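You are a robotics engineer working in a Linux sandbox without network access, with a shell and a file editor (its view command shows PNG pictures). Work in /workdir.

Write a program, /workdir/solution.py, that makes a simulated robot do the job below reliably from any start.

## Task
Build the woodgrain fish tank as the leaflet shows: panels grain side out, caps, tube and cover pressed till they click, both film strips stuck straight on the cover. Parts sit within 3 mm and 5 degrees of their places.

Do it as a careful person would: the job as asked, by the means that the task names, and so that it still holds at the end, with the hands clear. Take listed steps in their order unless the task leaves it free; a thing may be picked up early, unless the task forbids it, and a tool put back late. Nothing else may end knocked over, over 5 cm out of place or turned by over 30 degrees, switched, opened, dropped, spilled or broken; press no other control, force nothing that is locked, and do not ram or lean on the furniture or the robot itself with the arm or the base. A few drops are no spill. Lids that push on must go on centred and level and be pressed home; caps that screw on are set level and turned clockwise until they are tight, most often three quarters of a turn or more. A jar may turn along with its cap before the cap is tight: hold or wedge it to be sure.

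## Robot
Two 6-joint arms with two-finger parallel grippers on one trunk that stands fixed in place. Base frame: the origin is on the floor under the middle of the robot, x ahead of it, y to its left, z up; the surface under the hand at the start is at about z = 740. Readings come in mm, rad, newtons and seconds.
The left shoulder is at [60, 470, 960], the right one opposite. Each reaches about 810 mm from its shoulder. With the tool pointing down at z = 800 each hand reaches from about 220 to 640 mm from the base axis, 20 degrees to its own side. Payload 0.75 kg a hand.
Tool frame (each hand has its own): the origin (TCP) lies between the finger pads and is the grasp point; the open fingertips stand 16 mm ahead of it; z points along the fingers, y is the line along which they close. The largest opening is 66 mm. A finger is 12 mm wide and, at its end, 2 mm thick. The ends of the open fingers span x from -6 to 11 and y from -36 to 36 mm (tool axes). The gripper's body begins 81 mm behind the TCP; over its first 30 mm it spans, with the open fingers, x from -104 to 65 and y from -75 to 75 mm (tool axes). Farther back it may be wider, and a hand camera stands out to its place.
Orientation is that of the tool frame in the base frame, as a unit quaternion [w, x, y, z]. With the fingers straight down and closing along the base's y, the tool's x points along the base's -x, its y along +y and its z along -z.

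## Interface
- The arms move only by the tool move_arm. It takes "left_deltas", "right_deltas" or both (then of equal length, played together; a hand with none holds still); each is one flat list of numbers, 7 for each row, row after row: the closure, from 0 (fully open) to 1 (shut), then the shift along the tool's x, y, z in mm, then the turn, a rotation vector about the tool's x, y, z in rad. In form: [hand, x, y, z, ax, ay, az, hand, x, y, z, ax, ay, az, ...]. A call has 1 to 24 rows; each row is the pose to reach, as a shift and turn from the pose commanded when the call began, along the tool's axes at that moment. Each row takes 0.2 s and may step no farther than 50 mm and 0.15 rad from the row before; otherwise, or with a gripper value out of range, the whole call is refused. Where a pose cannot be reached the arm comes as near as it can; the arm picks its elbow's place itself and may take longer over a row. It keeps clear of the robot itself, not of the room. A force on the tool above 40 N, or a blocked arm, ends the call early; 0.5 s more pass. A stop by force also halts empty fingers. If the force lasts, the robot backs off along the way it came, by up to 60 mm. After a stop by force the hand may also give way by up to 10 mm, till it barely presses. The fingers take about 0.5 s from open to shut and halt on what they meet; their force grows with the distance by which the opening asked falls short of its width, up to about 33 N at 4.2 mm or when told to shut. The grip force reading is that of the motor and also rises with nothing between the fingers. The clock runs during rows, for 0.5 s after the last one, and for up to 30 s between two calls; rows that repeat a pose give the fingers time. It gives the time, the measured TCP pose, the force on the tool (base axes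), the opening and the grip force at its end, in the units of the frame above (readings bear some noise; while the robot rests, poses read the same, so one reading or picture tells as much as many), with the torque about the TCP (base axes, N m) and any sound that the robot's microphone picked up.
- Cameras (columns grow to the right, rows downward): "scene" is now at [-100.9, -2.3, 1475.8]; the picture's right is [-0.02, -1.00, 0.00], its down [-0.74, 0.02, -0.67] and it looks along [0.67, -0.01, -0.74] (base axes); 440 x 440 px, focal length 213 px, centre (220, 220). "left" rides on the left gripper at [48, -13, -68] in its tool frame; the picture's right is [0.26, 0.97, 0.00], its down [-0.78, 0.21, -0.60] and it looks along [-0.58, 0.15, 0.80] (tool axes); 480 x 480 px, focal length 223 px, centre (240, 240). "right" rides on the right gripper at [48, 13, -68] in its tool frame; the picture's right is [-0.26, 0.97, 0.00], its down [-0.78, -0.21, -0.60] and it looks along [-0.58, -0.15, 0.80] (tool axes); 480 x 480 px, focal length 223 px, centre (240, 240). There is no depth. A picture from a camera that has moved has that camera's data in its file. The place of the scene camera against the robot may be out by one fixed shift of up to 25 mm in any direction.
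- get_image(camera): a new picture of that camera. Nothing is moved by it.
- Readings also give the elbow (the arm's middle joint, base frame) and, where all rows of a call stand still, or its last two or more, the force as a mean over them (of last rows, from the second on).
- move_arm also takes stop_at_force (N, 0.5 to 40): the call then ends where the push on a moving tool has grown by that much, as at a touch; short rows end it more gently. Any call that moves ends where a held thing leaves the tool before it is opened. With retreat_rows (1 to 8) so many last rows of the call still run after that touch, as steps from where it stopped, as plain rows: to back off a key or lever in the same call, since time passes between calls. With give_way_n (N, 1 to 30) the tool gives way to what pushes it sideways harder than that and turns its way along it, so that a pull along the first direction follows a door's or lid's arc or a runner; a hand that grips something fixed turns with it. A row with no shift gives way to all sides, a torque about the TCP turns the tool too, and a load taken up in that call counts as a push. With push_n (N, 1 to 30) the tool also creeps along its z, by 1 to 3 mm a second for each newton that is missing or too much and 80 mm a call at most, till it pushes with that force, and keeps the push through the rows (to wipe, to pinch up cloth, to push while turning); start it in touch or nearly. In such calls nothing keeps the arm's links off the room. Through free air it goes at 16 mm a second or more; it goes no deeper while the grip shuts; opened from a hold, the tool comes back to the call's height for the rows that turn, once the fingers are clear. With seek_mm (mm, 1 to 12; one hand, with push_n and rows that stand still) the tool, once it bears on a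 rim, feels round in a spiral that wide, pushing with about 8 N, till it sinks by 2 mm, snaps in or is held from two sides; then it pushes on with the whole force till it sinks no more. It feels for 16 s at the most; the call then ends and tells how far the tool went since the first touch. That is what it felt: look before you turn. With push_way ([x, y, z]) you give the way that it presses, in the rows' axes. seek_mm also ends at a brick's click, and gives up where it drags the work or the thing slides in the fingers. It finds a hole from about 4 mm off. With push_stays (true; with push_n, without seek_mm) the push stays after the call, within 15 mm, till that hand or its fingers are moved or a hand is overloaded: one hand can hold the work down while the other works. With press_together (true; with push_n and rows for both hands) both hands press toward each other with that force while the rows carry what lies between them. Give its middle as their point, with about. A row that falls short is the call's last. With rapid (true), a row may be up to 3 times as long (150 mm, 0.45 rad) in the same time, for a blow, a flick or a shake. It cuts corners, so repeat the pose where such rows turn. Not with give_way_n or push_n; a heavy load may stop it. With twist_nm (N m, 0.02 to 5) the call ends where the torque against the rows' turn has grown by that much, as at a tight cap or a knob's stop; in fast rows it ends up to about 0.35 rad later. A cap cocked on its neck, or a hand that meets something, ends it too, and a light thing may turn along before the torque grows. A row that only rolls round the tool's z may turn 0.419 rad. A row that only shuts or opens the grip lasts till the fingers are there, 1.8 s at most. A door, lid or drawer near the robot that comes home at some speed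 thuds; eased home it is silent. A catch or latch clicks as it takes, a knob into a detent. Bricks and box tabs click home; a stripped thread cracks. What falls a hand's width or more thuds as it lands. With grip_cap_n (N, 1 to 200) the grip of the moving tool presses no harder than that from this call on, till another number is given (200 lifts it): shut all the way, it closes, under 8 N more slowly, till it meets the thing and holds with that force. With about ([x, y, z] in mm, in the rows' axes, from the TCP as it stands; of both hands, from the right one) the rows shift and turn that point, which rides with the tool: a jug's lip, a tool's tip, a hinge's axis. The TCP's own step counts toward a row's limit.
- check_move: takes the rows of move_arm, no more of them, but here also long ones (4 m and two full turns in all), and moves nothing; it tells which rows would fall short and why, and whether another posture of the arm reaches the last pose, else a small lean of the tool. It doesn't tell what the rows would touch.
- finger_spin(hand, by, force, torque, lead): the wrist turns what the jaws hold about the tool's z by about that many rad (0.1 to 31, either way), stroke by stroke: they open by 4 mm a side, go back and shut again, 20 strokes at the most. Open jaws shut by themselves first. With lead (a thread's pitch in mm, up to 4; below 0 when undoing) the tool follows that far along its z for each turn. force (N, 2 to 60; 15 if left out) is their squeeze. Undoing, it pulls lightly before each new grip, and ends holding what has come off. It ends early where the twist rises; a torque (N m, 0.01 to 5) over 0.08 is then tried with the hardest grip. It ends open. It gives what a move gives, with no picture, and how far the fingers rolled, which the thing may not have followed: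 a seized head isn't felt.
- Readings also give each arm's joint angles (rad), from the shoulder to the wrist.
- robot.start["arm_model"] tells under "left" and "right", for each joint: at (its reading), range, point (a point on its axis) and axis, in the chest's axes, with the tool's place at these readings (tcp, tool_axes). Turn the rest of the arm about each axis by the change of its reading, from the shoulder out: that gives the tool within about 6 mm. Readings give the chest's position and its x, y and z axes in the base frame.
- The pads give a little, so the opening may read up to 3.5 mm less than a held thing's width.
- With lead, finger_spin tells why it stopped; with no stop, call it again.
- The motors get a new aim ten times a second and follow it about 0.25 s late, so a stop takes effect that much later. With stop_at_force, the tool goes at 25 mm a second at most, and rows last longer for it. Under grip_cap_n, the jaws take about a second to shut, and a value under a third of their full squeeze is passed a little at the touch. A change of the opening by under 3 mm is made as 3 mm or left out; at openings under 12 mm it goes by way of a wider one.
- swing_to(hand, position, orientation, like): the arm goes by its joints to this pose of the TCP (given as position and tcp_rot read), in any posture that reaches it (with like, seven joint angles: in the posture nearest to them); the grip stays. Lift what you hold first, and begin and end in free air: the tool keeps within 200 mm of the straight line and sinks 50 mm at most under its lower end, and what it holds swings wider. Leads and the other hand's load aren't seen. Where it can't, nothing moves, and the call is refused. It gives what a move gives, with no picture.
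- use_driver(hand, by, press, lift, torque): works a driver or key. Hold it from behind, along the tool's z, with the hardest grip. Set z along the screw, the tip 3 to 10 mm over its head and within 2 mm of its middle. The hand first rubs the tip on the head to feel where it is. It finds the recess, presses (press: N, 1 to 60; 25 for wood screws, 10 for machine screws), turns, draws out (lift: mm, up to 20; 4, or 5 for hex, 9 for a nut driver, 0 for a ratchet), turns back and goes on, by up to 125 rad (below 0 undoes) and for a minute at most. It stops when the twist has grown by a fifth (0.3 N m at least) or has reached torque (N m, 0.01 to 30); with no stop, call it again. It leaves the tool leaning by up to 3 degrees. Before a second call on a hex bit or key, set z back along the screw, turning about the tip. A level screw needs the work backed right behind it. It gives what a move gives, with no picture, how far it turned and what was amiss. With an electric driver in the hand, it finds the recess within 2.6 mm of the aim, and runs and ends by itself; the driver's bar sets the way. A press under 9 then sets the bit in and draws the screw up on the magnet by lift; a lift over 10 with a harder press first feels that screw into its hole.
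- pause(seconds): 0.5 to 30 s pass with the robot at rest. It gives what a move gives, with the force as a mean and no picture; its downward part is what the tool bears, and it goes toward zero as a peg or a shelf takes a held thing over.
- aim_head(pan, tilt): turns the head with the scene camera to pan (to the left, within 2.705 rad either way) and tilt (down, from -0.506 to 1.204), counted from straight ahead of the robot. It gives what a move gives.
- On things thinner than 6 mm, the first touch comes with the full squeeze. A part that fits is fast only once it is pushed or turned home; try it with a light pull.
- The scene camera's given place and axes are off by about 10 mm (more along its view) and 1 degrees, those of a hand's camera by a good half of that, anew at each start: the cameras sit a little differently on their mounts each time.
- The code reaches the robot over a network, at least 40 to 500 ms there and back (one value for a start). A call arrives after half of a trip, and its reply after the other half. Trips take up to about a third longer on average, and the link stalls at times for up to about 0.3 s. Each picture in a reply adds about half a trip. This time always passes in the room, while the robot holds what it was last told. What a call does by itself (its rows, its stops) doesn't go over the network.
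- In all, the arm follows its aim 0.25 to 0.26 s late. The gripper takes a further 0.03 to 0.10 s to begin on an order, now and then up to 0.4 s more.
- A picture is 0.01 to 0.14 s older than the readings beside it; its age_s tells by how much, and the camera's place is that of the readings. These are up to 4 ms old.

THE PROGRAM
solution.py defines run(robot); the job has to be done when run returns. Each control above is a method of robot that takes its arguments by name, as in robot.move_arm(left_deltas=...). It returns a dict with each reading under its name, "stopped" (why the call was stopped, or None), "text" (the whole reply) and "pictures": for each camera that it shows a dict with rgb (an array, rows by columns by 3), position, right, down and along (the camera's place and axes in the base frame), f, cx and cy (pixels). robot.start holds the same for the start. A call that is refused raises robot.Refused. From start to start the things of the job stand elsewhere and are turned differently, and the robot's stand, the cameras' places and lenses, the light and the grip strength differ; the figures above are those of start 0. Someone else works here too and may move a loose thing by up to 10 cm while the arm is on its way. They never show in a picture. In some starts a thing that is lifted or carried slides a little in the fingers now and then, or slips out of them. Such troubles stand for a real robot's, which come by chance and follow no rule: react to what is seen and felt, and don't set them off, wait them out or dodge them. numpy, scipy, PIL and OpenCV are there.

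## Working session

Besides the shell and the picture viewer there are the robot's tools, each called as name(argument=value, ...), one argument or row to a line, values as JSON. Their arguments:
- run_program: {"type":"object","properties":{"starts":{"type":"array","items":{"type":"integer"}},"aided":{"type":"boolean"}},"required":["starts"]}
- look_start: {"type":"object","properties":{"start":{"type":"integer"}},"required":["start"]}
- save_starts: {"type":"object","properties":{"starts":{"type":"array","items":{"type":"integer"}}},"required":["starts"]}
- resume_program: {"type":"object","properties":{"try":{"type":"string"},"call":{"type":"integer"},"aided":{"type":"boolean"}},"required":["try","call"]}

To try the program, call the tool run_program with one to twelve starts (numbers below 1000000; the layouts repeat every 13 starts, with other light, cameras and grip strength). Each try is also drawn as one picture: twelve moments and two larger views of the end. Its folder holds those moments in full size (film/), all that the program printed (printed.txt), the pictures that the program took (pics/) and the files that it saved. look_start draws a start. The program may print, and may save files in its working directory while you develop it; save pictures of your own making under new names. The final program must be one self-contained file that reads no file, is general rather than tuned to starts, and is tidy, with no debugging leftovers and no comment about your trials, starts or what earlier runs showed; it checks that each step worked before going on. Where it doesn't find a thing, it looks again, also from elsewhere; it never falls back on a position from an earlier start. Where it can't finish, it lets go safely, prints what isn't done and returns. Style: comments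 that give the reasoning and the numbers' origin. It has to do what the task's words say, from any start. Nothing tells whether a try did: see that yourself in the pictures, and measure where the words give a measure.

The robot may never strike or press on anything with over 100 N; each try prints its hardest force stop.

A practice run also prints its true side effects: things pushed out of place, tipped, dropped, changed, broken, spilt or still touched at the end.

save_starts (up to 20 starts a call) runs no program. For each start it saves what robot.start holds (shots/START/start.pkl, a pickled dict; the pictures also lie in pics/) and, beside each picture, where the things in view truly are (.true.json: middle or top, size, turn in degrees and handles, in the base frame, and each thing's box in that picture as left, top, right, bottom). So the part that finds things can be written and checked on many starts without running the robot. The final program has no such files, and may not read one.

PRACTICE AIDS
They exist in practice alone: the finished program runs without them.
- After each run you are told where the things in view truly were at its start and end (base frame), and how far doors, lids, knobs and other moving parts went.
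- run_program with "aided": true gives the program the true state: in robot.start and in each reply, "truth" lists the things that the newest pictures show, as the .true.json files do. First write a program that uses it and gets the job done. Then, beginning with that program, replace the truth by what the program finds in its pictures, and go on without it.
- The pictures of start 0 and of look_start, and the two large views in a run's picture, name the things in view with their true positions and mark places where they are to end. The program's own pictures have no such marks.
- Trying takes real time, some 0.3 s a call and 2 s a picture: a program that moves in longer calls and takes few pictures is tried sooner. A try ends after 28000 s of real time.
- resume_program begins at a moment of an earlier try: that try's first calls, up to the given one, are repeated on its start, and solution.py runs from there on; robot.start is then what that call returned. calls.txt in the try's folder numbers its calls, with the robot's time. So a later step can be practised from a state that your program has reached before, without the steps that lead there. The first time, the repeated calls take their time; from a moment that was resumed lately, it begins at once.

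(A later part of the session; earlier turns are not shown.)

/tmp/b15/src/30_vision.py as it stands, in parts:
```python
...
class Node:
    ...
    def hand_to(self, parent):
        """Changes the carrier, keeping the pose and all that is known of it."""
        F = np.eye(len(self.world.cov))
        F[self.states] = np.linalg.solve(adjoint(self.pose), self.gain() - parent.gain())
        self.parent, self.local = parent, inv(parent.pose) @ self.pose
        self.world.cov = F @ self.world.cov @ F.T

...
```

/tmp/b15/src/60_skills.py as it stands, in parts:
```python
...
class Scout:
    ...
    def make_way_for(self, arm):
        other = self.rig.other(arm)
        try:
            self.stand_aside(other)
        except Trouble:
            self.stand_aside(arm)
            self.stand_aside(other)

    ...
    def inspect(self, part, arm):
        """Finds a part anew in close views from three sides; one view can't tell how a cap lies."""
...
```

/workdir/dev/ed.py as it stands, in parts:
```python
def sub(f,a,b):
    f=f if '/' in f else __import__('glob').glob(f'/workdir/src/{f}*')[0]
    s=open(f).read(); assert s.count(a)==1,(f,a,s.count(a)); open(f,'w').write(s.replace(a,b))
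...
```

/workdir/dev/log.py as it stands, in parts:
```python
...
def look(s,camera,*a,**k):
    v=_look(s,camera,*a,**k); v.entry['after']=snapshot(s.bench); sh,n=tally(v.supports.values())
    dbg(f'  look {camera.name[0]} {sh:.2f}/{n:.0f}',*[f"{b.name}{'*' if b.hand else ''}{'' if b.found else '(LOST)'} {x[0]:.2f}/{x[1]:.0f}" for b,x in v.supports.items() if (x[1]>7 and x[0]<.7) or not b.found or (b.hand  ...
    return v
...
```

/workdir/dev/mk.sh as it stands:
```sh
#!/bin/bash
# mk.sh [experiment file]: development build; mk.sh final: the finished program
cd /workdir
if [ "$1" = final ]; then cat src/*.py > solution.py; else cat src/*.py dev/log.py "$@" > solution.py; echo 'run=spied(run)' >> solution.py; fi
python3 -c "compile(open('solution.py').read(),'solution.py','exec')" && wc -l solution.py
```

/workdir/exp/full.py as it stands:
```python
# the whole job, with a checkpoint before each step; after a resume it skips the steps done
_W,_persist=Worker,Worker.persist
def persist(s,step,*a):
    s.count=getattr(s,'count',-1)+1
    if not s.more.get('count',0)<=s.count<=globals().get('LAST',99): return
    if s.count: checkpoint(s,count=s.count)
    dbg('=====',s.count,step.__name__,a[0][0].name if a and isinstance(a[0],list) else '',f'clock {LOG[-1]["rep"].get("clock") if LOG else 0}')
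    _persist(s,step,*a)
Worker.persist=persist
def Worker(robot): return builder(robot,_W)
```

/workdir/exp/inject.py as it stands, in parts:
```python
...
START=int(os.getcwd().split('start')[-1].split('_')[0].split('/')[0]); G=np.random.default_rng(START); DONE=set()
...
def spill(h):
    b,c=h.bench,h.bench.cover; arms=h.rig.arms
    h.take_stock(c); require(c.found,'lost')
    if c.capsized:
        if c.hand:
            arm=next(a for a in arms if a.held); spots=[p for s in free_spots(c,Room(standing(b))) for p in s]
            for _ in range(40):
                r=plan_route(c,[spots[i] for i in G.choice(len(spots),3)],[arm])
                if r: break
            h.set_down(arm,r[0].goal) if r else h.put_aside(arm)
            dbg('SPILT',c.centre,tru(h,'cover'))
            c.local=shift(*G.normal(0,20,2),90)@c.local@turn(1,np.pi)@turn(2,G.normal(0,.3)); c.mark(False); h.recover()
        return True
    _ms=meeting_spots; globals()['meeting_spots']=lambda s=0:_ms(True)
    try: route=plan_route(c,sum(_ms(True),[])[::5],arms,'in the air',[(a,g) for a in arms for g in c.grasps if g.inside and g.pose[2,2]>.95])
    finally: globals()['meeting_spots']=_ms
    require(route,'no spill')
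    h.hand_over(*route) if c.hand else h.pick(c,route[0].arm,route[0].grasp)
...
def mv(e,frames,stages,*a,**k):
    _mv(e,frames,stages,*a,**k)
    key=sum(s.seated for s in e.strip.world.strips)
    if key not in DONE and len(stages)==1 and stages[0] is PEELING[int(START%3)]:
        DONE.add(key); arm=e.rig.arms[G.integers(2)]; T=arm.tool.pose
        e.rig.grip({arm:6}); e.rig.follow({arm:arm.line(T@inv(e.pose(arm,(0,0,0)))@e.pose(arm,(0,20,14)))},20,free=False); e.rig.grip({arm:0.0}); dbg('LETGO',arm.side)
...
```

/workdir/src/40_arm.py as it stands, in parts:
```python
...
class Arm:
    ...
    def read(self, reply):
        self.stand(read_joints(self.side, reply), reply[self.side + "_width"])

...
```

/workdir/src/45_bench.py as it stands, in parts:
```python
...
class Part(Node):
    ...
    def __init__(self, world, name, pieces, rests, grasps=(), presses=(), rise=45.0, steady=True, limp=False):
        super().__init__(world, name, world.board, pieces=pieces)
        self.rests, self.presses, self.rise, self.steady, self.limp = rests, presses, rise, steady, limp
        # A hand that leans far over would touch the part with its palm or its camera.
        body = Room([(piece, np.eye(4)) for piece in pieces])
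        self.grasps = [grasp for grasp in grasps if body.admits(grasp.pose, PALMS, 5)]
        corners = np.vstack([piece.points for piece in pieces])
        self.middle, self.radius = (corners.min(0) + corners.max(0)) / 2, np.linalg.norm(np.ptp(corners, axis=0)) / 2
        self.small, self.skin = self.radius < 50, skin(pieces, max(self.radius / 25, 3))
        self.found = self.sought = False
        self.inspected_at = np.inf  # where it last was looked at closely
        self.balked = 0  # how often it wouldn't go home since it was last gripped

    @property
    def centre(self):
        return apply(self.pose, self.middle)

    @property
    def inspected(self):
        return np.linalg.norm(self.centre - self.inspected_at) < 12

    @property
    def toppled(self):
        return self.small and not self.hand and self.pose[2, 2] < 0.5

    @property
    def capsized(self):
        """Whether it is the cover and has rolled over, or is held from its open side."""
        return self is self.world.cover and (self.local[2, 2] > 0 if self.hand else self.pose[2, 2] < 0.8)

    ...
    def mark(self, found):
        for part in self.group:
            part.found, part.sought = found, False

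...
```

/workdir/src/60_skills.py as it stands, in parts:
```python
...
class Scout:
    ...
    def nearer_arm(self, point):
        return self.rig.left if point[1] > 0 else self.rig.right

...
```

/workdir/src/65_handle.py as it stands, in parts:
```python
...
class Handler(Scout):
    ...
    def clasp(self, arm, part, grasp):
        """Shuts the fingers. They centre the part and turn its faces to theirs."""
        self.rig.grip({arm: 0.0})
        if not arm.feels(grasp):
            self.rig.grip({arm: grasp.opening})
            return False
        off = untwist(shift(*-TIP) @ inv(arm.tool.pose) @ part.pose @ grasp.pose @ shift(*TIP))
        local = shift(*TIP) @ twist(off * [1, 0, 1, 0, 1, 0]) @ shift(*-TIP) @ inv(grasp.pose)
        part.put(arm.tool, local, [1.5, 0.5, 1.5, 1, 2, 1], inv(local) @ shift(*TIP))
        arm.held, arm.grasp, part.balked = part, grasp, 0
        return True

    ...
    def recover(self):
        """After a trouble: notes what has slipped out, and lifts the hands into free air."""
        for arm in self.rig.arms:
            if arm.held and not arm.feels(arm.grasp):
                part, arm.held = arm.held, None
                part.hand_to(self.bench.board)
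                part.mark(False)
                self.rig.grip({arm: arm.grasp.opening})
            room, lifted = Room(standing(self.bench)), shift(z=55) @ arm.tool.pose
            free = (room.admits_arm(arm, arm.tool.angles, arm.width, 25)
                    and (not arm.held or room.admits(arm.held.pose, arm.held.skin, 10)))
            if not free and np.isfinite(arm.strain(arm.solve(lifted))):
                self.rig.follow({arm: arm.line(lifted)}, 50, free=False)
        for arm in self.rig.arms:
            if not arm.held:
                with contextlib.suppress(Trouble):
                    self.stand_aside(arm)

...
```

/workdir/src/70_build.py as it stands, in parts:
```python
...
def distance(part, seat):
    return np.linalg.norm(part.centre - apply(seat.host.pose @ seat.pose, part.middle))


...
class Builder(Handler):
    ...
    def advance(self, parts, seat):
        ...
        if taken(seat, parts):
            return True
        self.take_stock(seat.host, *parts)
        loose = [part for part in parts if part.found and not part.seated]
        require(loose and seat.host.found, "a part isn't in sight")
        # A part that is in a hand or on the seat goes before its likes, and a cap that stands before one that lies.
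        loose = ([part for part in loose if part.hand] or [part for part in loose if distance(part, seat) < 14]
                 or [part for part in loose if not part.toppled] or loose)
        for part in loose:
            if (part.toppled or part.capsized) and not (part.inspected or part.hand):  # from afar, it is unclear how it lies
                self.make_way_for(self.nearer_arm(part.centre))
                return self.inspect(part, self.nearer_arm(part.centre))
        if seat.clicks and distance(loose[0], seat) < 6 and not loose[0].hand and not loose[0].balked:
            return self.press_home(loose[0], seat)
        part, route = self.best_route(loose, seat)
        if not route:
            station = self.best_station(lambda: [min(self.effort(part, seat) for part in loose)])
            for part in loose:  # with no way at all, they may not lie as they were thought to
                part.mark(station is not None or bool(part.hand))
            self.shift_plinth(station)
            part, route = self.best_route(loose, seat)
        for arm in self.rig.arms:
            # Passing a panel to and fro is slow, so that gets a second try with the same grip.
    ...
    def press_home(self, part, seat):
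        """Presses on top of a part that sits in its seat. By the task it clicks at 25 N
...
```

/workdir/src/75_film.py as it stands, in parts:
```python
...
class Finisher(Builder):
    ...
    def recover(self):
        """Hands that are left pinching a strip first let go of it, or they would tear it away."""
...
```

```bash
cd /workdir && sed -n 60,140p dev/log.py; cat dev/rs.sh dev/resume.txt; cat dev/ed.py; ls runs/054_start204
```

```text
_ins=Builder.insert
def ins(s,a,seat): p=a.held; _ins(s,a,seat); dbg('SEATED',s6(inv(seat.host.pose@seat.pose)@p.pose))
Builder.insert=ins
_cm=Rig.command
def cm(s,tracks,**k): r=_cm(s,tracks,**k); note(aims={a.side:(a.aim,a.tool.joints) for a in tracks}); return r
Rig.command=cm
traced(Builder,'clasp',lambda r,s,a,p,g:f'{r} width {a.width} off {s6(p.local@g.pose)}')
_bs=Builder.best_station
def bs(s,e):
    MUTE.append(1)
    try: return _bs(s,e)
    finally: MUTE.pop()
Builder.best_station=bs
traced(Builder,'best_station',lambda r,s,e:f'{s6(inv(s.bench.board.pose)@s.bench.plinth.pose)[[0,1,5]]} -> {None if r is None else s6(inv(s.bench.board.pose)@r)[[0,1,5]]}')
traced(Builder,'shift_plinth',lambda r,s,e:f'{s6(inv(s.bench.board.pose)@s.bench.plinth.pose)[[0,1,5]]}')
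_tr=Trouble.__init__
def tr(s,*a): _tr(s,*a); dbg('TROUBLE',*a)
Trouble.__init__=tr
def checkpoint(h,**more):
    w=h.bench; ix=lambda n: None if n is None else w.nodes.index(n)
    pickle.dump(dict(start=h.first,cov=w.cov,snap=snapshot(w),seated=[p.seated for p in w.parts],more=more,
        arms=[(a.aim,a.opening,ix(a.held),a.grasp and tuple(a.grasp),a.friction.state,a.friction.cov) for a in h.rig.arms]),open(f'ck{len(LOG)}.pkl','wb')); dbg('checkpoint')
def builder(robot,cls=None):
    """a new one, or after resume_program the one of the checkpoint named in dev/resume.txt"""
    cls=cls or Builder
    if robot.start['clock']==0: h=cls(robot); h.first=dict(robot.start); h.more={}; return h
    import glob
    now=robot.start
    Cs={f:pickle.load(open('/workdir/runs/'+f,'rb')) for f in open('/workdir/dev/resume.txt').read().split()[::-1]}
    f=min(Cs,key=lambda f:max(np.abs(q-read_joints(s,now)).max() for s,q in zip(SIDE,[x[2] for x in Cs[f]['snap'] if x[2] is not None]))); C=Cs[f]
    robot.start=C['start']; h=cls(robot); h.first=C['start']; w=h.bench; w.cov=C['cov']; h.more=C['more']
    LOG.extend(dict(name='old',rep={}) for _ in range(int(f.split('ck')[-1][:-4])))
    for n,(par,loc,q,found) in zip(w.nodes,C['snap']):
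        n.parent=None if par is None else w.nodes[par]; n.local=loc; n.found=found
        if q is not None: n.joints=q; n.weights=n.basis(q)
    for p,s in zip(w.parts,C['seated']): p.seated=s
    for a,(a.aim,a.opening,held,g,a.friction.state,a.friction.cov) in zip(h.rig.arms,C['arms']): a.held=None if held is None else w.nodes[held]; a.grasp=g and Grasp(*g)
    h.rig.take(now); return h
def spied(f):
    def run(robot):
        r=Spy(robot); t=time.time()
        try: f(r)
        except Exception: print(traceback.format_exc()[-120:]); dbg(traceback.format_exc())
        finally:
            pickle.dump(dict(start=dict(r.start),log=LOG),open('log.pkl','wb'))
            print('calls',len(LOG),'pics',sum(l['name']=='get_image' for l in LOG),'real',round(time.time()-t),'in calls',round(r.t),'MB',__import__('resource').getrusage(0).ru_maxrss//1024)
    return run
#!/bin/bash
# rs.sh run ck : registers the checkpoint and prints the call to resume at
echo "$1/ck$2.pkl" >> /workdir/dev/resume.txt
awk -v n=$2 '$1+0<=n && $1+0>0 && !/get_image/ {l=$0} END{print l}' /workdir/runs/$1/calls.txt | cut -c1-80
029_start47/ck219.pkl
035_start98/ck382.pkl
035_start101/ck409.pkl
044_start174/ck494.pkl
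047_start191/ck516.pkl
def sub(f,a,b):
    f=f if '/' in f else __import__('glob').glob(f'/workdir/src/{f}*')[0]
    s=open(f).read(); assert s.count(a)==1,(f,a,s.count(a)); open(f,'w').write(s.replace(a,b))
def between(f,a,b,new):
    """replaces from the start of a up to (not including) b; b=None: to the end"""
    f=f if '/' in f else __import__('glob').glob(f'/workdir/src/{f}*')[0]
    s=open(f).read(); assert s.count(a)==1,(f,a,s.count(a)); i=s.index(a); j=len(s) if b is None else s.index(b,i+1); open(f,'w').write(s[:i]+new+s[j:])
calls.txt
ck130.pkl
ck157.pkl
ck193.pkl
ck222.pkl
ck264.pkl
ck29.pkl
ck309.pkl
ck335.pkl
ck369.pkl
ck401.pkl
ck42.pkl
ck594.pkl
ck68.pkl
ck92.pkl
dbg.txt
film
film.png
log.pkl
pics
printed.txt
solution.py
```

```bash
cd /workdir && cat > /tmp/e.py <<'E'
exec(open('/workdir/dev/ed.py').read())
sub('45','''        self.found = self.sought = False
''','''        self.found = self.sought = self.fallen = False
''')
sub('45','''    @property
    def stands(self):
''','''    @property
    def unclear(self):
        """Whether it needs a close look. From afar it can't be told how a toppled cap or a fallen cover lies."""
        doubtful = self.toppled or self.capsized or (self.fallen and self is self.world.cover)
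        return doubtful and not (self.inspected or self.hand)

    @property
    def stands(self):
''')
sub('65','''        arm.held, arm.grasp, part.balked = part, grasp, 0
''','''        arm.held, arm.grasp, part.balked, part.fallen = part, grasp, 0, False
''')
sub('65','''                part.hand_to(self.bench.board)
                part.mark(False)
''','''                part.hand_to(self.bench.board)
                part.mark(False)
                part.fallen = True
''')
sub('70','''        for part in loose:
            if (part.toppled or part.capsized) and not (part.inspected or part.hand):  # from afar, it is unclear how it lies
                self.make_way_for(self.nearer_arm(part.centre))
                return self.inspect(part, self.nearer_arm(part.centre))
        if seat.clicks and distance(loose[0], seat) < 6 and not loose[0].hand and not loose[0].balked:
            return self.press_home(loose[0], seat)
''','''        if seat.clicks and distance(loose[0], seat) < 6 and not (loose[0].hand or loose[0].balked or loose[0].capsized):
            return self.press_home(loose[0], seat)
        for part in loose:
            if part.unclear:
                self.make_way_for(self.nearer_arm(part.centre))
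                return self.inspect(part, self.nearer_arm(part.centre))
''')
sub('/workdir/exp/inject.py','c.mark(False); h.recover()','c.mark(False); c.fallen=True; h.recover()')
sub('/workdir/exp/inject.py','PEELING[int(START%3)]','PEELING[int(START%2)]')
E
python3 /tmp/e.py && for s in 204 209 213 214 218 207; do grep -n "===== 1[2-4]" runs/054_start$s/dbg.txt | tr '\n' ' '; echo; done; cat src/55_plan.py | sed -n 150,266p
```

```text
273:[335] ===== 12 advance hood clock None 304:[369] ===== 13 advance tube clock None 328:[401] ===== 14 advance cover clock None 
307:[371] ===== 12 advance hood clock None 338:[404] ===== 13 advance tube clock None 363:[436] ===== 14 advance cover clock None 
294:[366] ===== 12 advance hood clock None 325:[400] ===== 13 advance tube clock None 349:[428] ===== 14 advance cover clock None 
283:[346] ===== 12 advance hood clock None 325:[401] ===== 13 advance tube clock None 348:[429] ===== 14 advance cover clock None 
291:[348] ===== 12 advance hood clock None 322:[385] ===== 13 advance tube clock None 344:[415] ===== 14 advance cover clock None 
280:[342] ===== 12 advance hood clock None 311:[379] ===== 13 advance tube clock None 333:[409] ===== 14 advance cover clock None 
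        for arm in {arm for arm, _ in hands}:
            own = [k for k, hand in enumerate(hands) if hand[0] is arm]
            tools = np.array(poses)[:, None] @ np.array([hands[k][1].pose for k in own])
            self.strains[:, own] += np.maximum(*(arm.strain(arm.solve(shift(z=z) @ tools)) for z in (0, part.rise)))
        self.costs = self.strains.copy()

    def confirm(self, i, k):
        """Looks into the room round a hold. Tells whether its cost stands."""
        (arm, grasp), pose, part = self.hands[k], self.poses[i], self.part
        key = arm, (pose @ grasp.pose).round(2).tobytes()
        if key not in self.extras:
            opening = grasp.opening if part.stands else grasp.width
            crowded = not part.small and self.room.crowds(arm, arm.solve(pose @ grasp.pose), opening)
            self.extras[key] = 1.5 * crowded if way_out(arm, part, pose, grasp, self.room) else np.inf
        cost, self.costs[i, k] = self.costs[i, k], self.strains[i, k] + self.extras[key]
        return cost == self.costs[i, k]


# One hand's carrying of a part to a pose.
Leg = collections.namedtuple("Leg", "cost arm grasp start goal")


def overhang(grasp):
    """How far out toward the part's +y end the palm stands."""
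    return grasp.pose[1, 3] - 100 * grasp.pose[1, 2]


def legs(starts, goals, end=0):
    """The possible legs between two sets of holds, the cheapest first. With an `end`
    (1 or -1), only those that leave the other end of the part free."""
    unused = np.array([np.inf if end * overhang(grasp) < -25 else 0.0 for _, grasp in starts.hands])
    while True:
        costs = starts.costs.min(0) + goals.costs.min(0) + unused
        k = costs.argmin()
        i, j = starts.costs[:, k].argmin(), goals.costs[:, k].argmin()
        if np.isinf(costs[k]):
            return
        if starts.confirm(i, k) and goals.confirm(j, k):
            unused[k] = np.inf
            yield Leg(costs[k], *starts.hands[k], starts.poses[i], goals.poses[j])


def free_spots(part, room):
    """Places on the board, with room round them, where a part can be set down to be gripped anew."""
    for x, y in itertools.product(range(-120, 121, 40), range(-360, 361, 40)):
        spot = part.world.board.pose @ shift(x, y, -part.skin[:, 2].min())
        if not part.small:
            poses = [spot @ pose for pose in turned(UPSIDE_DOWN if part.capsized else np.eye(4), 0, 360, 30)]
            yield from ([pose] for pose in poses if room.admits(shift(z=9) @ pose, part.skin, 8))
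        elif abs(y) < 210 and room.admits(spot, [[0, 0, 23]], 22):
            if part.hand or part.toppled:
                yield from ([spot @ rest] for rest in part.rests[1:])
            yield [spot @ pose for pose in turned(np.eye(4), 0, 360, 15)]


def meeting_spots(sideways=False):
    """Poses in the air between the arms at which one hand may pass a part to the other. To hold it
    from above and below, the hands have to come at it `sideways`, which they can only do higher up."""
    z, rolls = (1030, (-110, -90, -70, 70, 90, 110)) if sideways else (950, (0, -45, 45))
    for y, yaw, roll in itertools.product((-80, 80), range(0, 360, 30), rolls):
        yield [shift(380, y, z) @ turn(2, yaw * DEG) @ turn(1, roll * DEG)]


def hands_pass(first, second, rise):
    """Whether the taking hand can come in beside the giving one, and that one then draw back."""
    def angles(leg, back):
        return leg.arm.solve(first.goal @ leg.grasp.pose @ shift(z=-back))

    opening = max(second.grasp.opening, 40)
    return np.isfinite(first.arm.strain(angles(first, rise))) and all(
        Room(first.arm.pieces(angles(first, a), first.grasp.opening)).admits_arm(second.arm, angles(second, b), opening, 20)
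        for a, b in ((0, 0), (0, rise), (rise, 0)))


def plan_route(part, goals, arms, regrip=None, last_hands=None):
    """The best single leg from where the part is to one of the goals; or the best
    two, with a `regrip` between them that is either "on the board" or "in the air"."""
    room, any_hands = Room(standing(part.world, part), 0.3 if part.hand else 1), list(itertools.product(arms, part.grasps))
    first_hands = [(arm, arm.grasp._replace(pose=inv(part.local))) for arm in arms if arm.held is part] or any_hands
    here = Holds(part, first_hands, [part.pose], room)
    if part.hand:
        here.costs[:], here.confirm = 0, lambda i, k: True
    if not regrip:
        return list(itertools.islice(legs(here, Holds(part, first_hands, goals, room)), 1))

    there, routes, rests = Holds(part, last_hands or any_hands, goals, room), [], regrip == "on the board"
    spots = free_spots(part, room) if rests else meeting_spots(part.capsized)
    ends, tries = ([0], 1) if rests else ([1, -1], 18 if part.hand else 6)
    for spot, end in itertools.product(spots, ends):
        seconds = list(itertools.islice(legs(Holds(part, there.hands, spot[:1], room), there, end), tries))
        firsts = itertools.islice(legs(here, Holds(part, first_hands, spot, room), -end), tries) if seconds else []
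        routes += [[a, b] for a in firsts for b in seconds
                   if rests or (a.arm is not b.arm and hands_pass(a, b, part.rise))]
    return min(routes, key=lambda route: route[0].cost + route[1].cost, default=None)


def plan_press(part, goal, arms):
    """The best leg, if any, for fingertips that bear on a part's top while it goes to the goal."""
    hands, room = list(itertools.product(arms, part.presses)), Room(standing(part.world, part))
    return list(itertools.islice(legs(*(Holds(part, hands, [pose], room) for pose in (part.pose, goal))), 1))


def plan_pass(panel, arms):
    """The two legs by which a panel gets to the other hand. That one keeps its palm well out over an end,
    so that there is room to pass it back. Given the choice, each hand takes the end that it needs at the
    short panels' seats: with the grain toward the robot, that is the end on the other hand's side."""
    hands = [(arm, grasp) for arm in arms for grasp in panel.grasps
             if abs(overhang(grasp)) > 78 and (panel.hand or overhang(grasp) * SIDE[arm.side] < 0)]
    return plan_route(panel, sum(meeting_spots(), []), arms, "in the air", hands)


def plan_righting(cover, arms):
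    """The two legs by which a capsized cover gets into a hand that holds it from its top."""
    hands = [(arm, grasp) for arm in arms for grasp in cover.grasps if not grasp.inside]
    return plan_route(cover, sum(meeting_spots(), []), arms, "in the air", hands)
```

```bash
cd /workdir && cat > /tmp/e.py <<'E'
exec(open('/workdir/dev/ed.py').read())
sub('70','''        if seat.clicks and distance(loose[0], seat) < 6 and not (loose[0].hand or loose[0].balked or loose[0].capsized):
            return self.press_home(loose[0], seat)
''','''        part = loose[0]
        if seat.clicks and distance(part, seat) < 6 and not (part.hand or part.balked or part.toppled or part.capsized):
            return self.press_home(part, seat)
''')
E
python3 /tmp/e.py && dev/mk.sh exp/inject.py exp/full.py && tar czf bak/26.tgz src
```

```text
2930 solution.py
```

run_program(
  starts=[204,209,213,218,214,207],
  aided=true,
)

```text
start 204: the program ran to its end; ended at 2323 s after 1007 calls; force stops 0; side effects: none; picture: runs/055_start204/film.png
truly, at the start (base frame, mm): fish tank plinth middle [483.0, 58.0, 777.0], turned 87.0 degrees; long woodgrain panel middle [395.0, 324.0, 777.0], turned -90.0 degrees; long woodgrain panel middle [433.0, 324.0, 777.0], turned -90.0 degrees; short woodgrain panel middle [319.0, 324.0, 777.0], turned -90.0 degrees; short woodgrain panel middle [357.0, 324.0, 777.0], turned -90.0 degrees; small clear tank middle [538.0, 313.0, 809.0], turned -90.0 degrees; small tank hood middle [538.0, -257.0, 764.0], turned -90.0 degrees; small woodgrain film strip middle [309.0, 44.0, 772.0], turned -90.0 degrees; small woodgrain film strip middle [364.0, 44.0, 772.0], turned -90.0 degrees; corner cap middle [287.0, -153.0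, 758.0], turned 79.0 degrees; corner cap middle [385.0, -129.0, 758.0], turned 89.0 degrees; corner cap middle [566.0, -88.0, 758.0], turned 179.0 degrees; corner cap middle [439.0, -131.0, 758.0], turned 167.0 degrees; lamp tube middle [333.0, -256.0, 768.0], turned -90.0 degrees; light cover middle [415.0, -256.0, 764.0], turned -90.0 degrees; wooden tube rest middle [333.0, -256.0, 761.0], turned -90.0 degrees
truly, at the end (base frame, mm): fish tank plinth middle [478.0, 33.0, 777.0], turned 93.0 degrees; long woodgrain panel middle [411.0, 29.0, 777.0], turned -87.0 degrees; short woodgrain panel middle [483.0, -74.0, 777.0], turned 3.0 degrees; short woodgrain panel middle [473.0, 140.0, 777.0], turned -177.0 degrees; small clear tank middle [477.0, 33.0, 817.0], turned -87.0 degrees; small tank hood middle [476.0, 32.0, 887.0], turned -87.0 degrees; small woodgrain film strip middle [311.0, 62.0, 766.0], turned -89.0 degrees; small woodgrain film strip middle [517.0, 33.0, 912.0], turned -88.0 degrees; corner cap middle [405.0, 137.0, 807.0], turned -109.0 degrees; light cover middle [506.0, 33.0, 896.0], turned -88.0 degrees; wooden panel stand middle [376.0, 324.0, 758.0], turned -90.0 degrees; wooden tube rest middle [333.0, -256.0, 761.0], turned -90.0 degrees; folded teal t-shirt middle [479.0, -719.0, 769.0], turned -89.0 degrees; folded teal t-shirt middle [496.0, -714.0, 749.0], turned -91.0 degrees
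Gave up: the film strip isn't in sight. Not done: laying the film strip on the slope, pressing the film strip on the slope.
calls 1007 pics 308 real 2261 in calls 1828 MB 767

start 209: the program ran to its end; ended at 3235 s after 1407 calls; force stops 0; side effects: none; picture: runs/055_start209/film.png
truly, at the start (base frame, mm): fish tank plinth middle [548.0, 47.0, 777.0], turned -89.0 degrees; long woodgrain panel middle [440.0, 326.0, 777.0], turned -89.0 degrees; long woodgrain panel middle [478.0, 326.0, 777.0], turned -89.0 degrees; short woodgrain panel middle [364.0, 325.0, 777.0], turned -89.0 degrees; short woodgrain panel middle [402.0, 326.0, 777.0], turned -89.0 degrees; small clear tank middle [582.0, 317.0, 809.0], turned -89.0 degrees; small tank hood middle [630.0, -256.0, 764.0], turned -10.0 degrees; small woodgrain film strip middle [358.0, 45.0, 772.0], turned -89.0 degrees; small woodgrain film strip middle [413.0, 46.0, 772.0], turned -89.0 degrees; corner cap middle [366.0, -59.0, 758.0], turned -95.0 degrees; corner cap middle [419.0, -128.0, 758.0], turned 9.0 degrees; corner cap middle [455.0, -133.0, 758.0], turned -104.0 degrees; corner cap middle [580.0, -110.0, 758.0], turned 71.0 degrees; lamp tube middle [386.0, -255.0, 768.0], turned -89.0 degrees; light cover middle [467.0, -334.0, 764.0], turned -88.0 degrees; wooden tube rest middle [386.0, -255.0, 761.0], turned -89.0 degrees
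truly, at the end (base frame, mm): fish tank plinth middle [513.0, 22.0, 777.0], turned -87.0 degrees; long woodgrain panel middle [446.0, 19.0, 777.0], turned -87.0 degrees; short woodgrain panel middle [519.0, -84.0, 777.0], turned 3.0 degrees; small clear tank middle [512.0, 22.0, 817.0], turned -87.0 degrees; small tank hood middle [513.0, 22.0, 887.0], turned -87.0 degrees; small woodgrain film strip middle [361.0, 51.0, 772.0], turned -87.0 degrees; small woodgrain film strip middle [414.0, 37.0, 772.0], turned -88.0 degrees; light cover middle [543.0, 24.0, 896.0], turned -87.0 degrees; wooden panel stand middle [419.0, 326.0, 758.0], turned -89.0 degrees; wooden tube rest middle [387.0, -255.0, 761.0], turned -89.0 degrees; folded teal t-shirt middle [529.0, -719.0, 769.0], turned -89.0 degrees
Gave up: it gets no farther. Not done: laying the film strip on the top, pressing the film strip on the top, laying the film strip on the slope, pressing the film strip on the slope.
calls 1407 pics 370 real 3102 in calls 2467 MB 962

start 213: the program ran to its end; ended at 1582 s after 593 calls; force stops 0; side effects: none; picture: runs/055_start213/film.png
truly, at the start (base frame, mm): fish tank plinth middle [483.0, 122.0, 777.0], turned -84.0 degrees; long woodgrain panel middle [394.0, 380.0, 777.0], turned -90.0 degrees; long woodgrain panel middle [432.0, 380.0, 777.0], turned -90.0 degrees; short woodgrain panel middle [318.0, 380.0, 777.0], turned -90.0 degrees; short woodgrain panel middle [356.0, 380.0, 777.0], turned -90.0 degrees; small clear tank middle [537.0, 370.0, 809.0], turned -90.0 degrees; small tank hood middle [599.0, -252.0, 764.0], turned 179.0 degrees; small woodgrain film strip middle [310.0, 100.0, 772.0], turned -90.0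 degrees; small woodgrain film strip middle [365.0, 100.0, 772.0], turned -90.0 degrees; corner cap middle [323.0, -89.0, 758.0], turned 101.0 degrees; corner cap middle [588.0, -48.0, 758.0], turned 33.0 degrees; corner cap middle [605.0, -101.0, 758.0], turned -17.0 degrees; corner cap middle [633.0, -131.0, 748.0], turned -104.0 degrees; lamp tube middle [335.0, -200.0, 768.0], turned -90.0 degrees; light cover middle [417.0, -200.0, 764.0], turned -90.0 degrees; waxed film block middle [338.0, 100.0, 761.0], turned -90.0 degrees
truly, at the end (base frame, mm): fish tank plinth middle [478.0, 94.0, 777.0], turned -91.0 degrees; long woodgrain panel middle [411.0, 95.0, 777.0], turned -91.0 degrees; small clear tank middle [478.0, 95.0, 817.0], turned -91.0 degrees; small tank hood middle [477.0, 95.0, 887.0], turned -91.0 degrees; small woodgrain film strip middle [310.0, 100.0, 772.0], turned -90.0 degrees; small woodgrain film strip middle [365.0, 100.0, 772.0], turned -90.0 degrees; corner cap middle [409.0, -13.0, 807.0], turned 2.0 degrees; lamp tube middle [512.0, 94.0, 892.0], turned -91.0 degrees; light cover middle [506.0, 95.0, 918.0], turned 91.0 degrees; wooden panel stand middle [376.0, 380.0, 758.0], turned -90.0 degrees; folded teal t-shirt middle [479.0, -669.0, 769.0], turned -89.0 degrees; wooden tube rest middle [337.0, -200.0, 761.0], turned -90.0 degrees; folded teal t-shirt middle [496.0, -664.0, 749.0], turned -91.0 degrees
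Gave up: no hand can take it there. Not done: the cover, laying the film strip on the top, pressing the film strip on the top, laying the film strip on the slope, pressing the film strip on the slope.
calls 593 pics 183 real 1769 in calls 1248 MB 536

start 218: the program ran to its end; ended at 3364 s after 1282 calls; force stops 0; side effects: none; picture: runs/055_start218/film.png
truly, at the start (base frame, mm): fish tank plinth middle [500.0, 50.0, 777.0], turned -90.0 degrees; long woodgrain panel middle [394.0, 330.0, 777.0], turned -90.0 degrees; long woodgrain panel middle [432.0, 330.0, 777.0], turned -90.0 degrees; short woodgrain panel middle [318.0, 330.0, 777.0], turned -90.0 degrees; short woodgrain panel middle [356.0, 330.0, 777.0], turned -90.0 degrees; small clear tank middle [537.0, 320.0, 809.0], turned -90.0 degrees; small tank hood middle [590.0, -252.0, 764.0], turned -5.0 degrees; small woodgrain film strip middle [310.0, 50.0, 772.0], turned -90.0 degrees; small woodgrain film strip middle [365.0, 50.0, 772.0], turned -90.0 degrees; corner cap middle [286.0, -157.0, 758.0], turned 114.0 degrees; corner cap middle [426.0, -113.0, 758.0], turned -43.0 degrees; corner cap middle [525.0, -123.0, 758.0], turned 102.0 degrees; corner cap middle [471.0, -126.0, 758.0], turned 11.0 degrees; lamp tube middle [335.0, -250.0, 768.0], turned -90.0 degrees; light cover middle [417.0, -250.0, 764.0], turned -90.0 degrees; wooden tube rest middle [335.0, -250.0, 761.0], turned -90.0 degrees
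truly, at the end (base frame, mm): fish tank plinth middle [474.0, 32.0, 777.0], turned -91.0 degrees; long woodgrain panel middle [541.0, 32.0, 777.0], turned 89.0 degrees; long woodgrain panel middle [407.0, 34.0, 777.0], turned -91.0 degrees; short woodgrain panel middle [476.0, 139.0, 777.0], turned 179.0 degrees; short woodgrain panel middle [471.0, -74.0, 777.0], turned -1.0 degrees; small clear tank middle [473.0, 33.0, 817.0], turned -91.0 degrees; small tank hood middle [473.0, 33.0, 887.0], turned -91.0 degrees; small woodgrain film strip middle [313.0, 62.0, 768.0], turned -88.0 degrees; small woodgrain film strip middle [364.0, 44.0, 772.0], turned -89.0 degrees; corner cap middle [544.0, 138.0, 807.0], turned -146.0 degrees; corner cap middle [409.0, 141.0, 807.0], turned 151.0 degrees; light cover middle [503.0, 33.0, 896.0], turned -91.0 degrees; wooden panel stand middle [374.0, 330.0, 758.0], turned -90.0 degrees; wooden tube rest middle [335.0, -250.0, 761.0], turned -90.0 degrees; folded teal t-shirt middle [479.0, -719.0, 769.0], turned -89.0 degrees; folded teal t-shirt middle [496.0, -714.0, 749.0], turned -91.0 degrees
Gave up: it gets no farther. Not done: laying the film strip on the top, pressing the film strip on the top, laying the film strip on the slope, pressing the film strip on the slope.
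calls 1282 pics 339 real 3003 in calls 2501 MB 897

start 214: the program ran to its end; ended at 2033 s after 891 calls; force stops 0; side effects: none; picture: runs/055_start214/film.png
truly, at the start (base frame, mm): fish tank plinth middle [545.0, 19.0, 777.0], turned -85.0 degrees; long woodgrain panel middle [444.0, 280.0, 777.0], turned -90.0 degrees; long woodgrain panel middle [482.0, 280.0, 777.0], turned -90.0 degrees; short woodgrain panel middle [368.0, 280.0, 777.0], turned -90.0 degrees; short woodgrain panel middle [406.0, 280.0, 777.0], turned -90.0 degrees; small clear tank middle [587.0, 270.0, 809.0], turned -90.0 degrees; small tank hood middle [627.0, -358.0, 764.0], turned 102.0 degrees; small woodgrain film strip middle [360.0, 0.0, 772.0], turned -90.0 degrees; small woodgrain film strip middle [415.0, 0.0, 772.0], turned -90.0 degrees; corner cap middle [327.0, -169.0, 758.0], turned -146.0 degrees; corner cap middle [559.0, -188.0, 758.0], turned -172.0 degrees; corner cap middle [492.0, -154.0, 758.0], turned 127.0 degrees; corner cap middle [618.0, -175.0, 758.0], turned -91.0 degrees; lamp tube middle [385.0, -300.0, 768.0], turned -90.0 degrees; light cover middle [467.0, -300.0, 764.0], turned -90.0 degrees; wooden tube rest middle [385.0, -300.0, 761.0], turned -90.0 degrees
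truly, at the end (base frame, mm): fish tank plinth middle [519.0, -26.0, 777.0], turned -93.0 degrees; long woodgrain panel middle [452.0, -23.0, 777.0], turned -93.0 degrees; short woodgrain panel middle [513.0, -133.0, 777.0], turned -3.0 degrees; short woodgrain panel middle [525.0, 80.0, 777.0], turned 177.0 degrees; small clear tank middle [519.0, -27.0, 817.0], turned -93.0 degrees; small tank hood middle [520.0, -28.0, 887.0], turned -93.0 degrees; small woodgrain film strip middle [359.0, -22.0, 762.0], turned -90.0 degrees; small woodgrain film strip middle [562.0, -31.0, 912.0], turned -93.0 degrees; corner cap middle [446.0, -130.0, 807.0], turned -24.0 degrees; light cover middle [550.0, -30.0, 896.0], turned -93.0 degrees; wooden tube rest middle [387.0, -300.0, 761.0], turned -90.0 degrees; wooden panel stand middle [421.0, 281.0, 758.0], turned -89.0 degrees
Gave up: the film strip isn't in sight. Not done: laying the film strip on the slope, pressing the film strip on the slope.
calls 891 pics 274 real 2166 in calls 1659 MB 687

start 207: the program ran to its end; ended at 2781 s after 1238 calls; force stops 0; side effects: none; picture: runs/055_start207/film.png
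truly, at the start (base frame, mm): fish tank plinth middle [550.0, 0.0, 777.0], turned -90.0 degrees; long woodgrain panel middle [444.0, 280.0, 777.0], turned -90.0 degrees; long woodgrain panel middle [482.0, 280.0, 777.0], turned -90.0 degrees; short woodgrain panel middle [368.0, 280.0, 777.0], turned -90.0 degrees; short woodgrain panel middle [406.0, 280.0, 777.0], turned -90.0 degrees; small clear tank middle [587.0, 270.0, 809.0], turned -90.0 degrees; small tank hood middle [669.0, -363.0, 764.0], turned -58.0 degrees; small woodgrain film strip middle [360.0, 0.0, 772.0], turned -90.0 degrees; small woodgrain film strip middle [415.0, 0.0, 772.0], turned -90.0 degrees; corner cap middle [329.0, -261.0, 758.0], turned 141.0 degrees; corner cap middle [397.0, -194.0, 758.0], turned -180.0 degrees; corner cap middle [393.0, -143.0, 758.0], turned -158.0 degrees; corner cap middle [631.0, -152.0, 758.0], turned -153.0 degrees; lamp tube middle [385.0, -300.0, 768.0], turned -90.0 degrees; light cover middle [467.0, -300.0, 764.0], turned -90.0 degrees; wooden tube rest middle [385.0, -300.0, 761.0], turned -90.0 degrees
truly, at the end (base frame, mm): fish tank plinth middle [521.0, -36.0, 777.0], turned -94.0 degrees; long woodgrain panel middle [588.0, -41.0, 777.0], turned 86.0 degrees; long woodgrain panel middle [454.0, -31.0, 777.0], turned -94.0 degrees; short woodgrain panel middle [513.0, -143.0, 777.0], turned -4.0 degrees; small clear tank middle [521.0, -36.0, 817.0], turned -94.0 degrees; small tank hood middle [520.0, -37.0, 887.0], turned -94.0 degrees; small woodgrain film strip middle [359.0, 12.0, 767.0], turned -89.0 degrees; small woodgrain film strip middle [415.0, -6.0, 772.0], turned -88.0 degrees; corner cap middle [446.0, -138.0, 807.0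], turned -122.0 degrees; light cover middle [549.0, -39.0, 896.0], turned -94.0 degrees; wooden tube rest middle [387.0, -300.0, 761.0], turned -90.0 degrees; wooden panel stand middle [424.0, 280.0, 758.0], turned -90.0 degrees
Gave up: it gets no farther. Not done: laying the film strip on the top, pressing the film strip on the top, laying the film strip on the slope, pressing the film strip on the slope.
calls 1238 pics 330 real 2613 in calls 2161 MB 879
```

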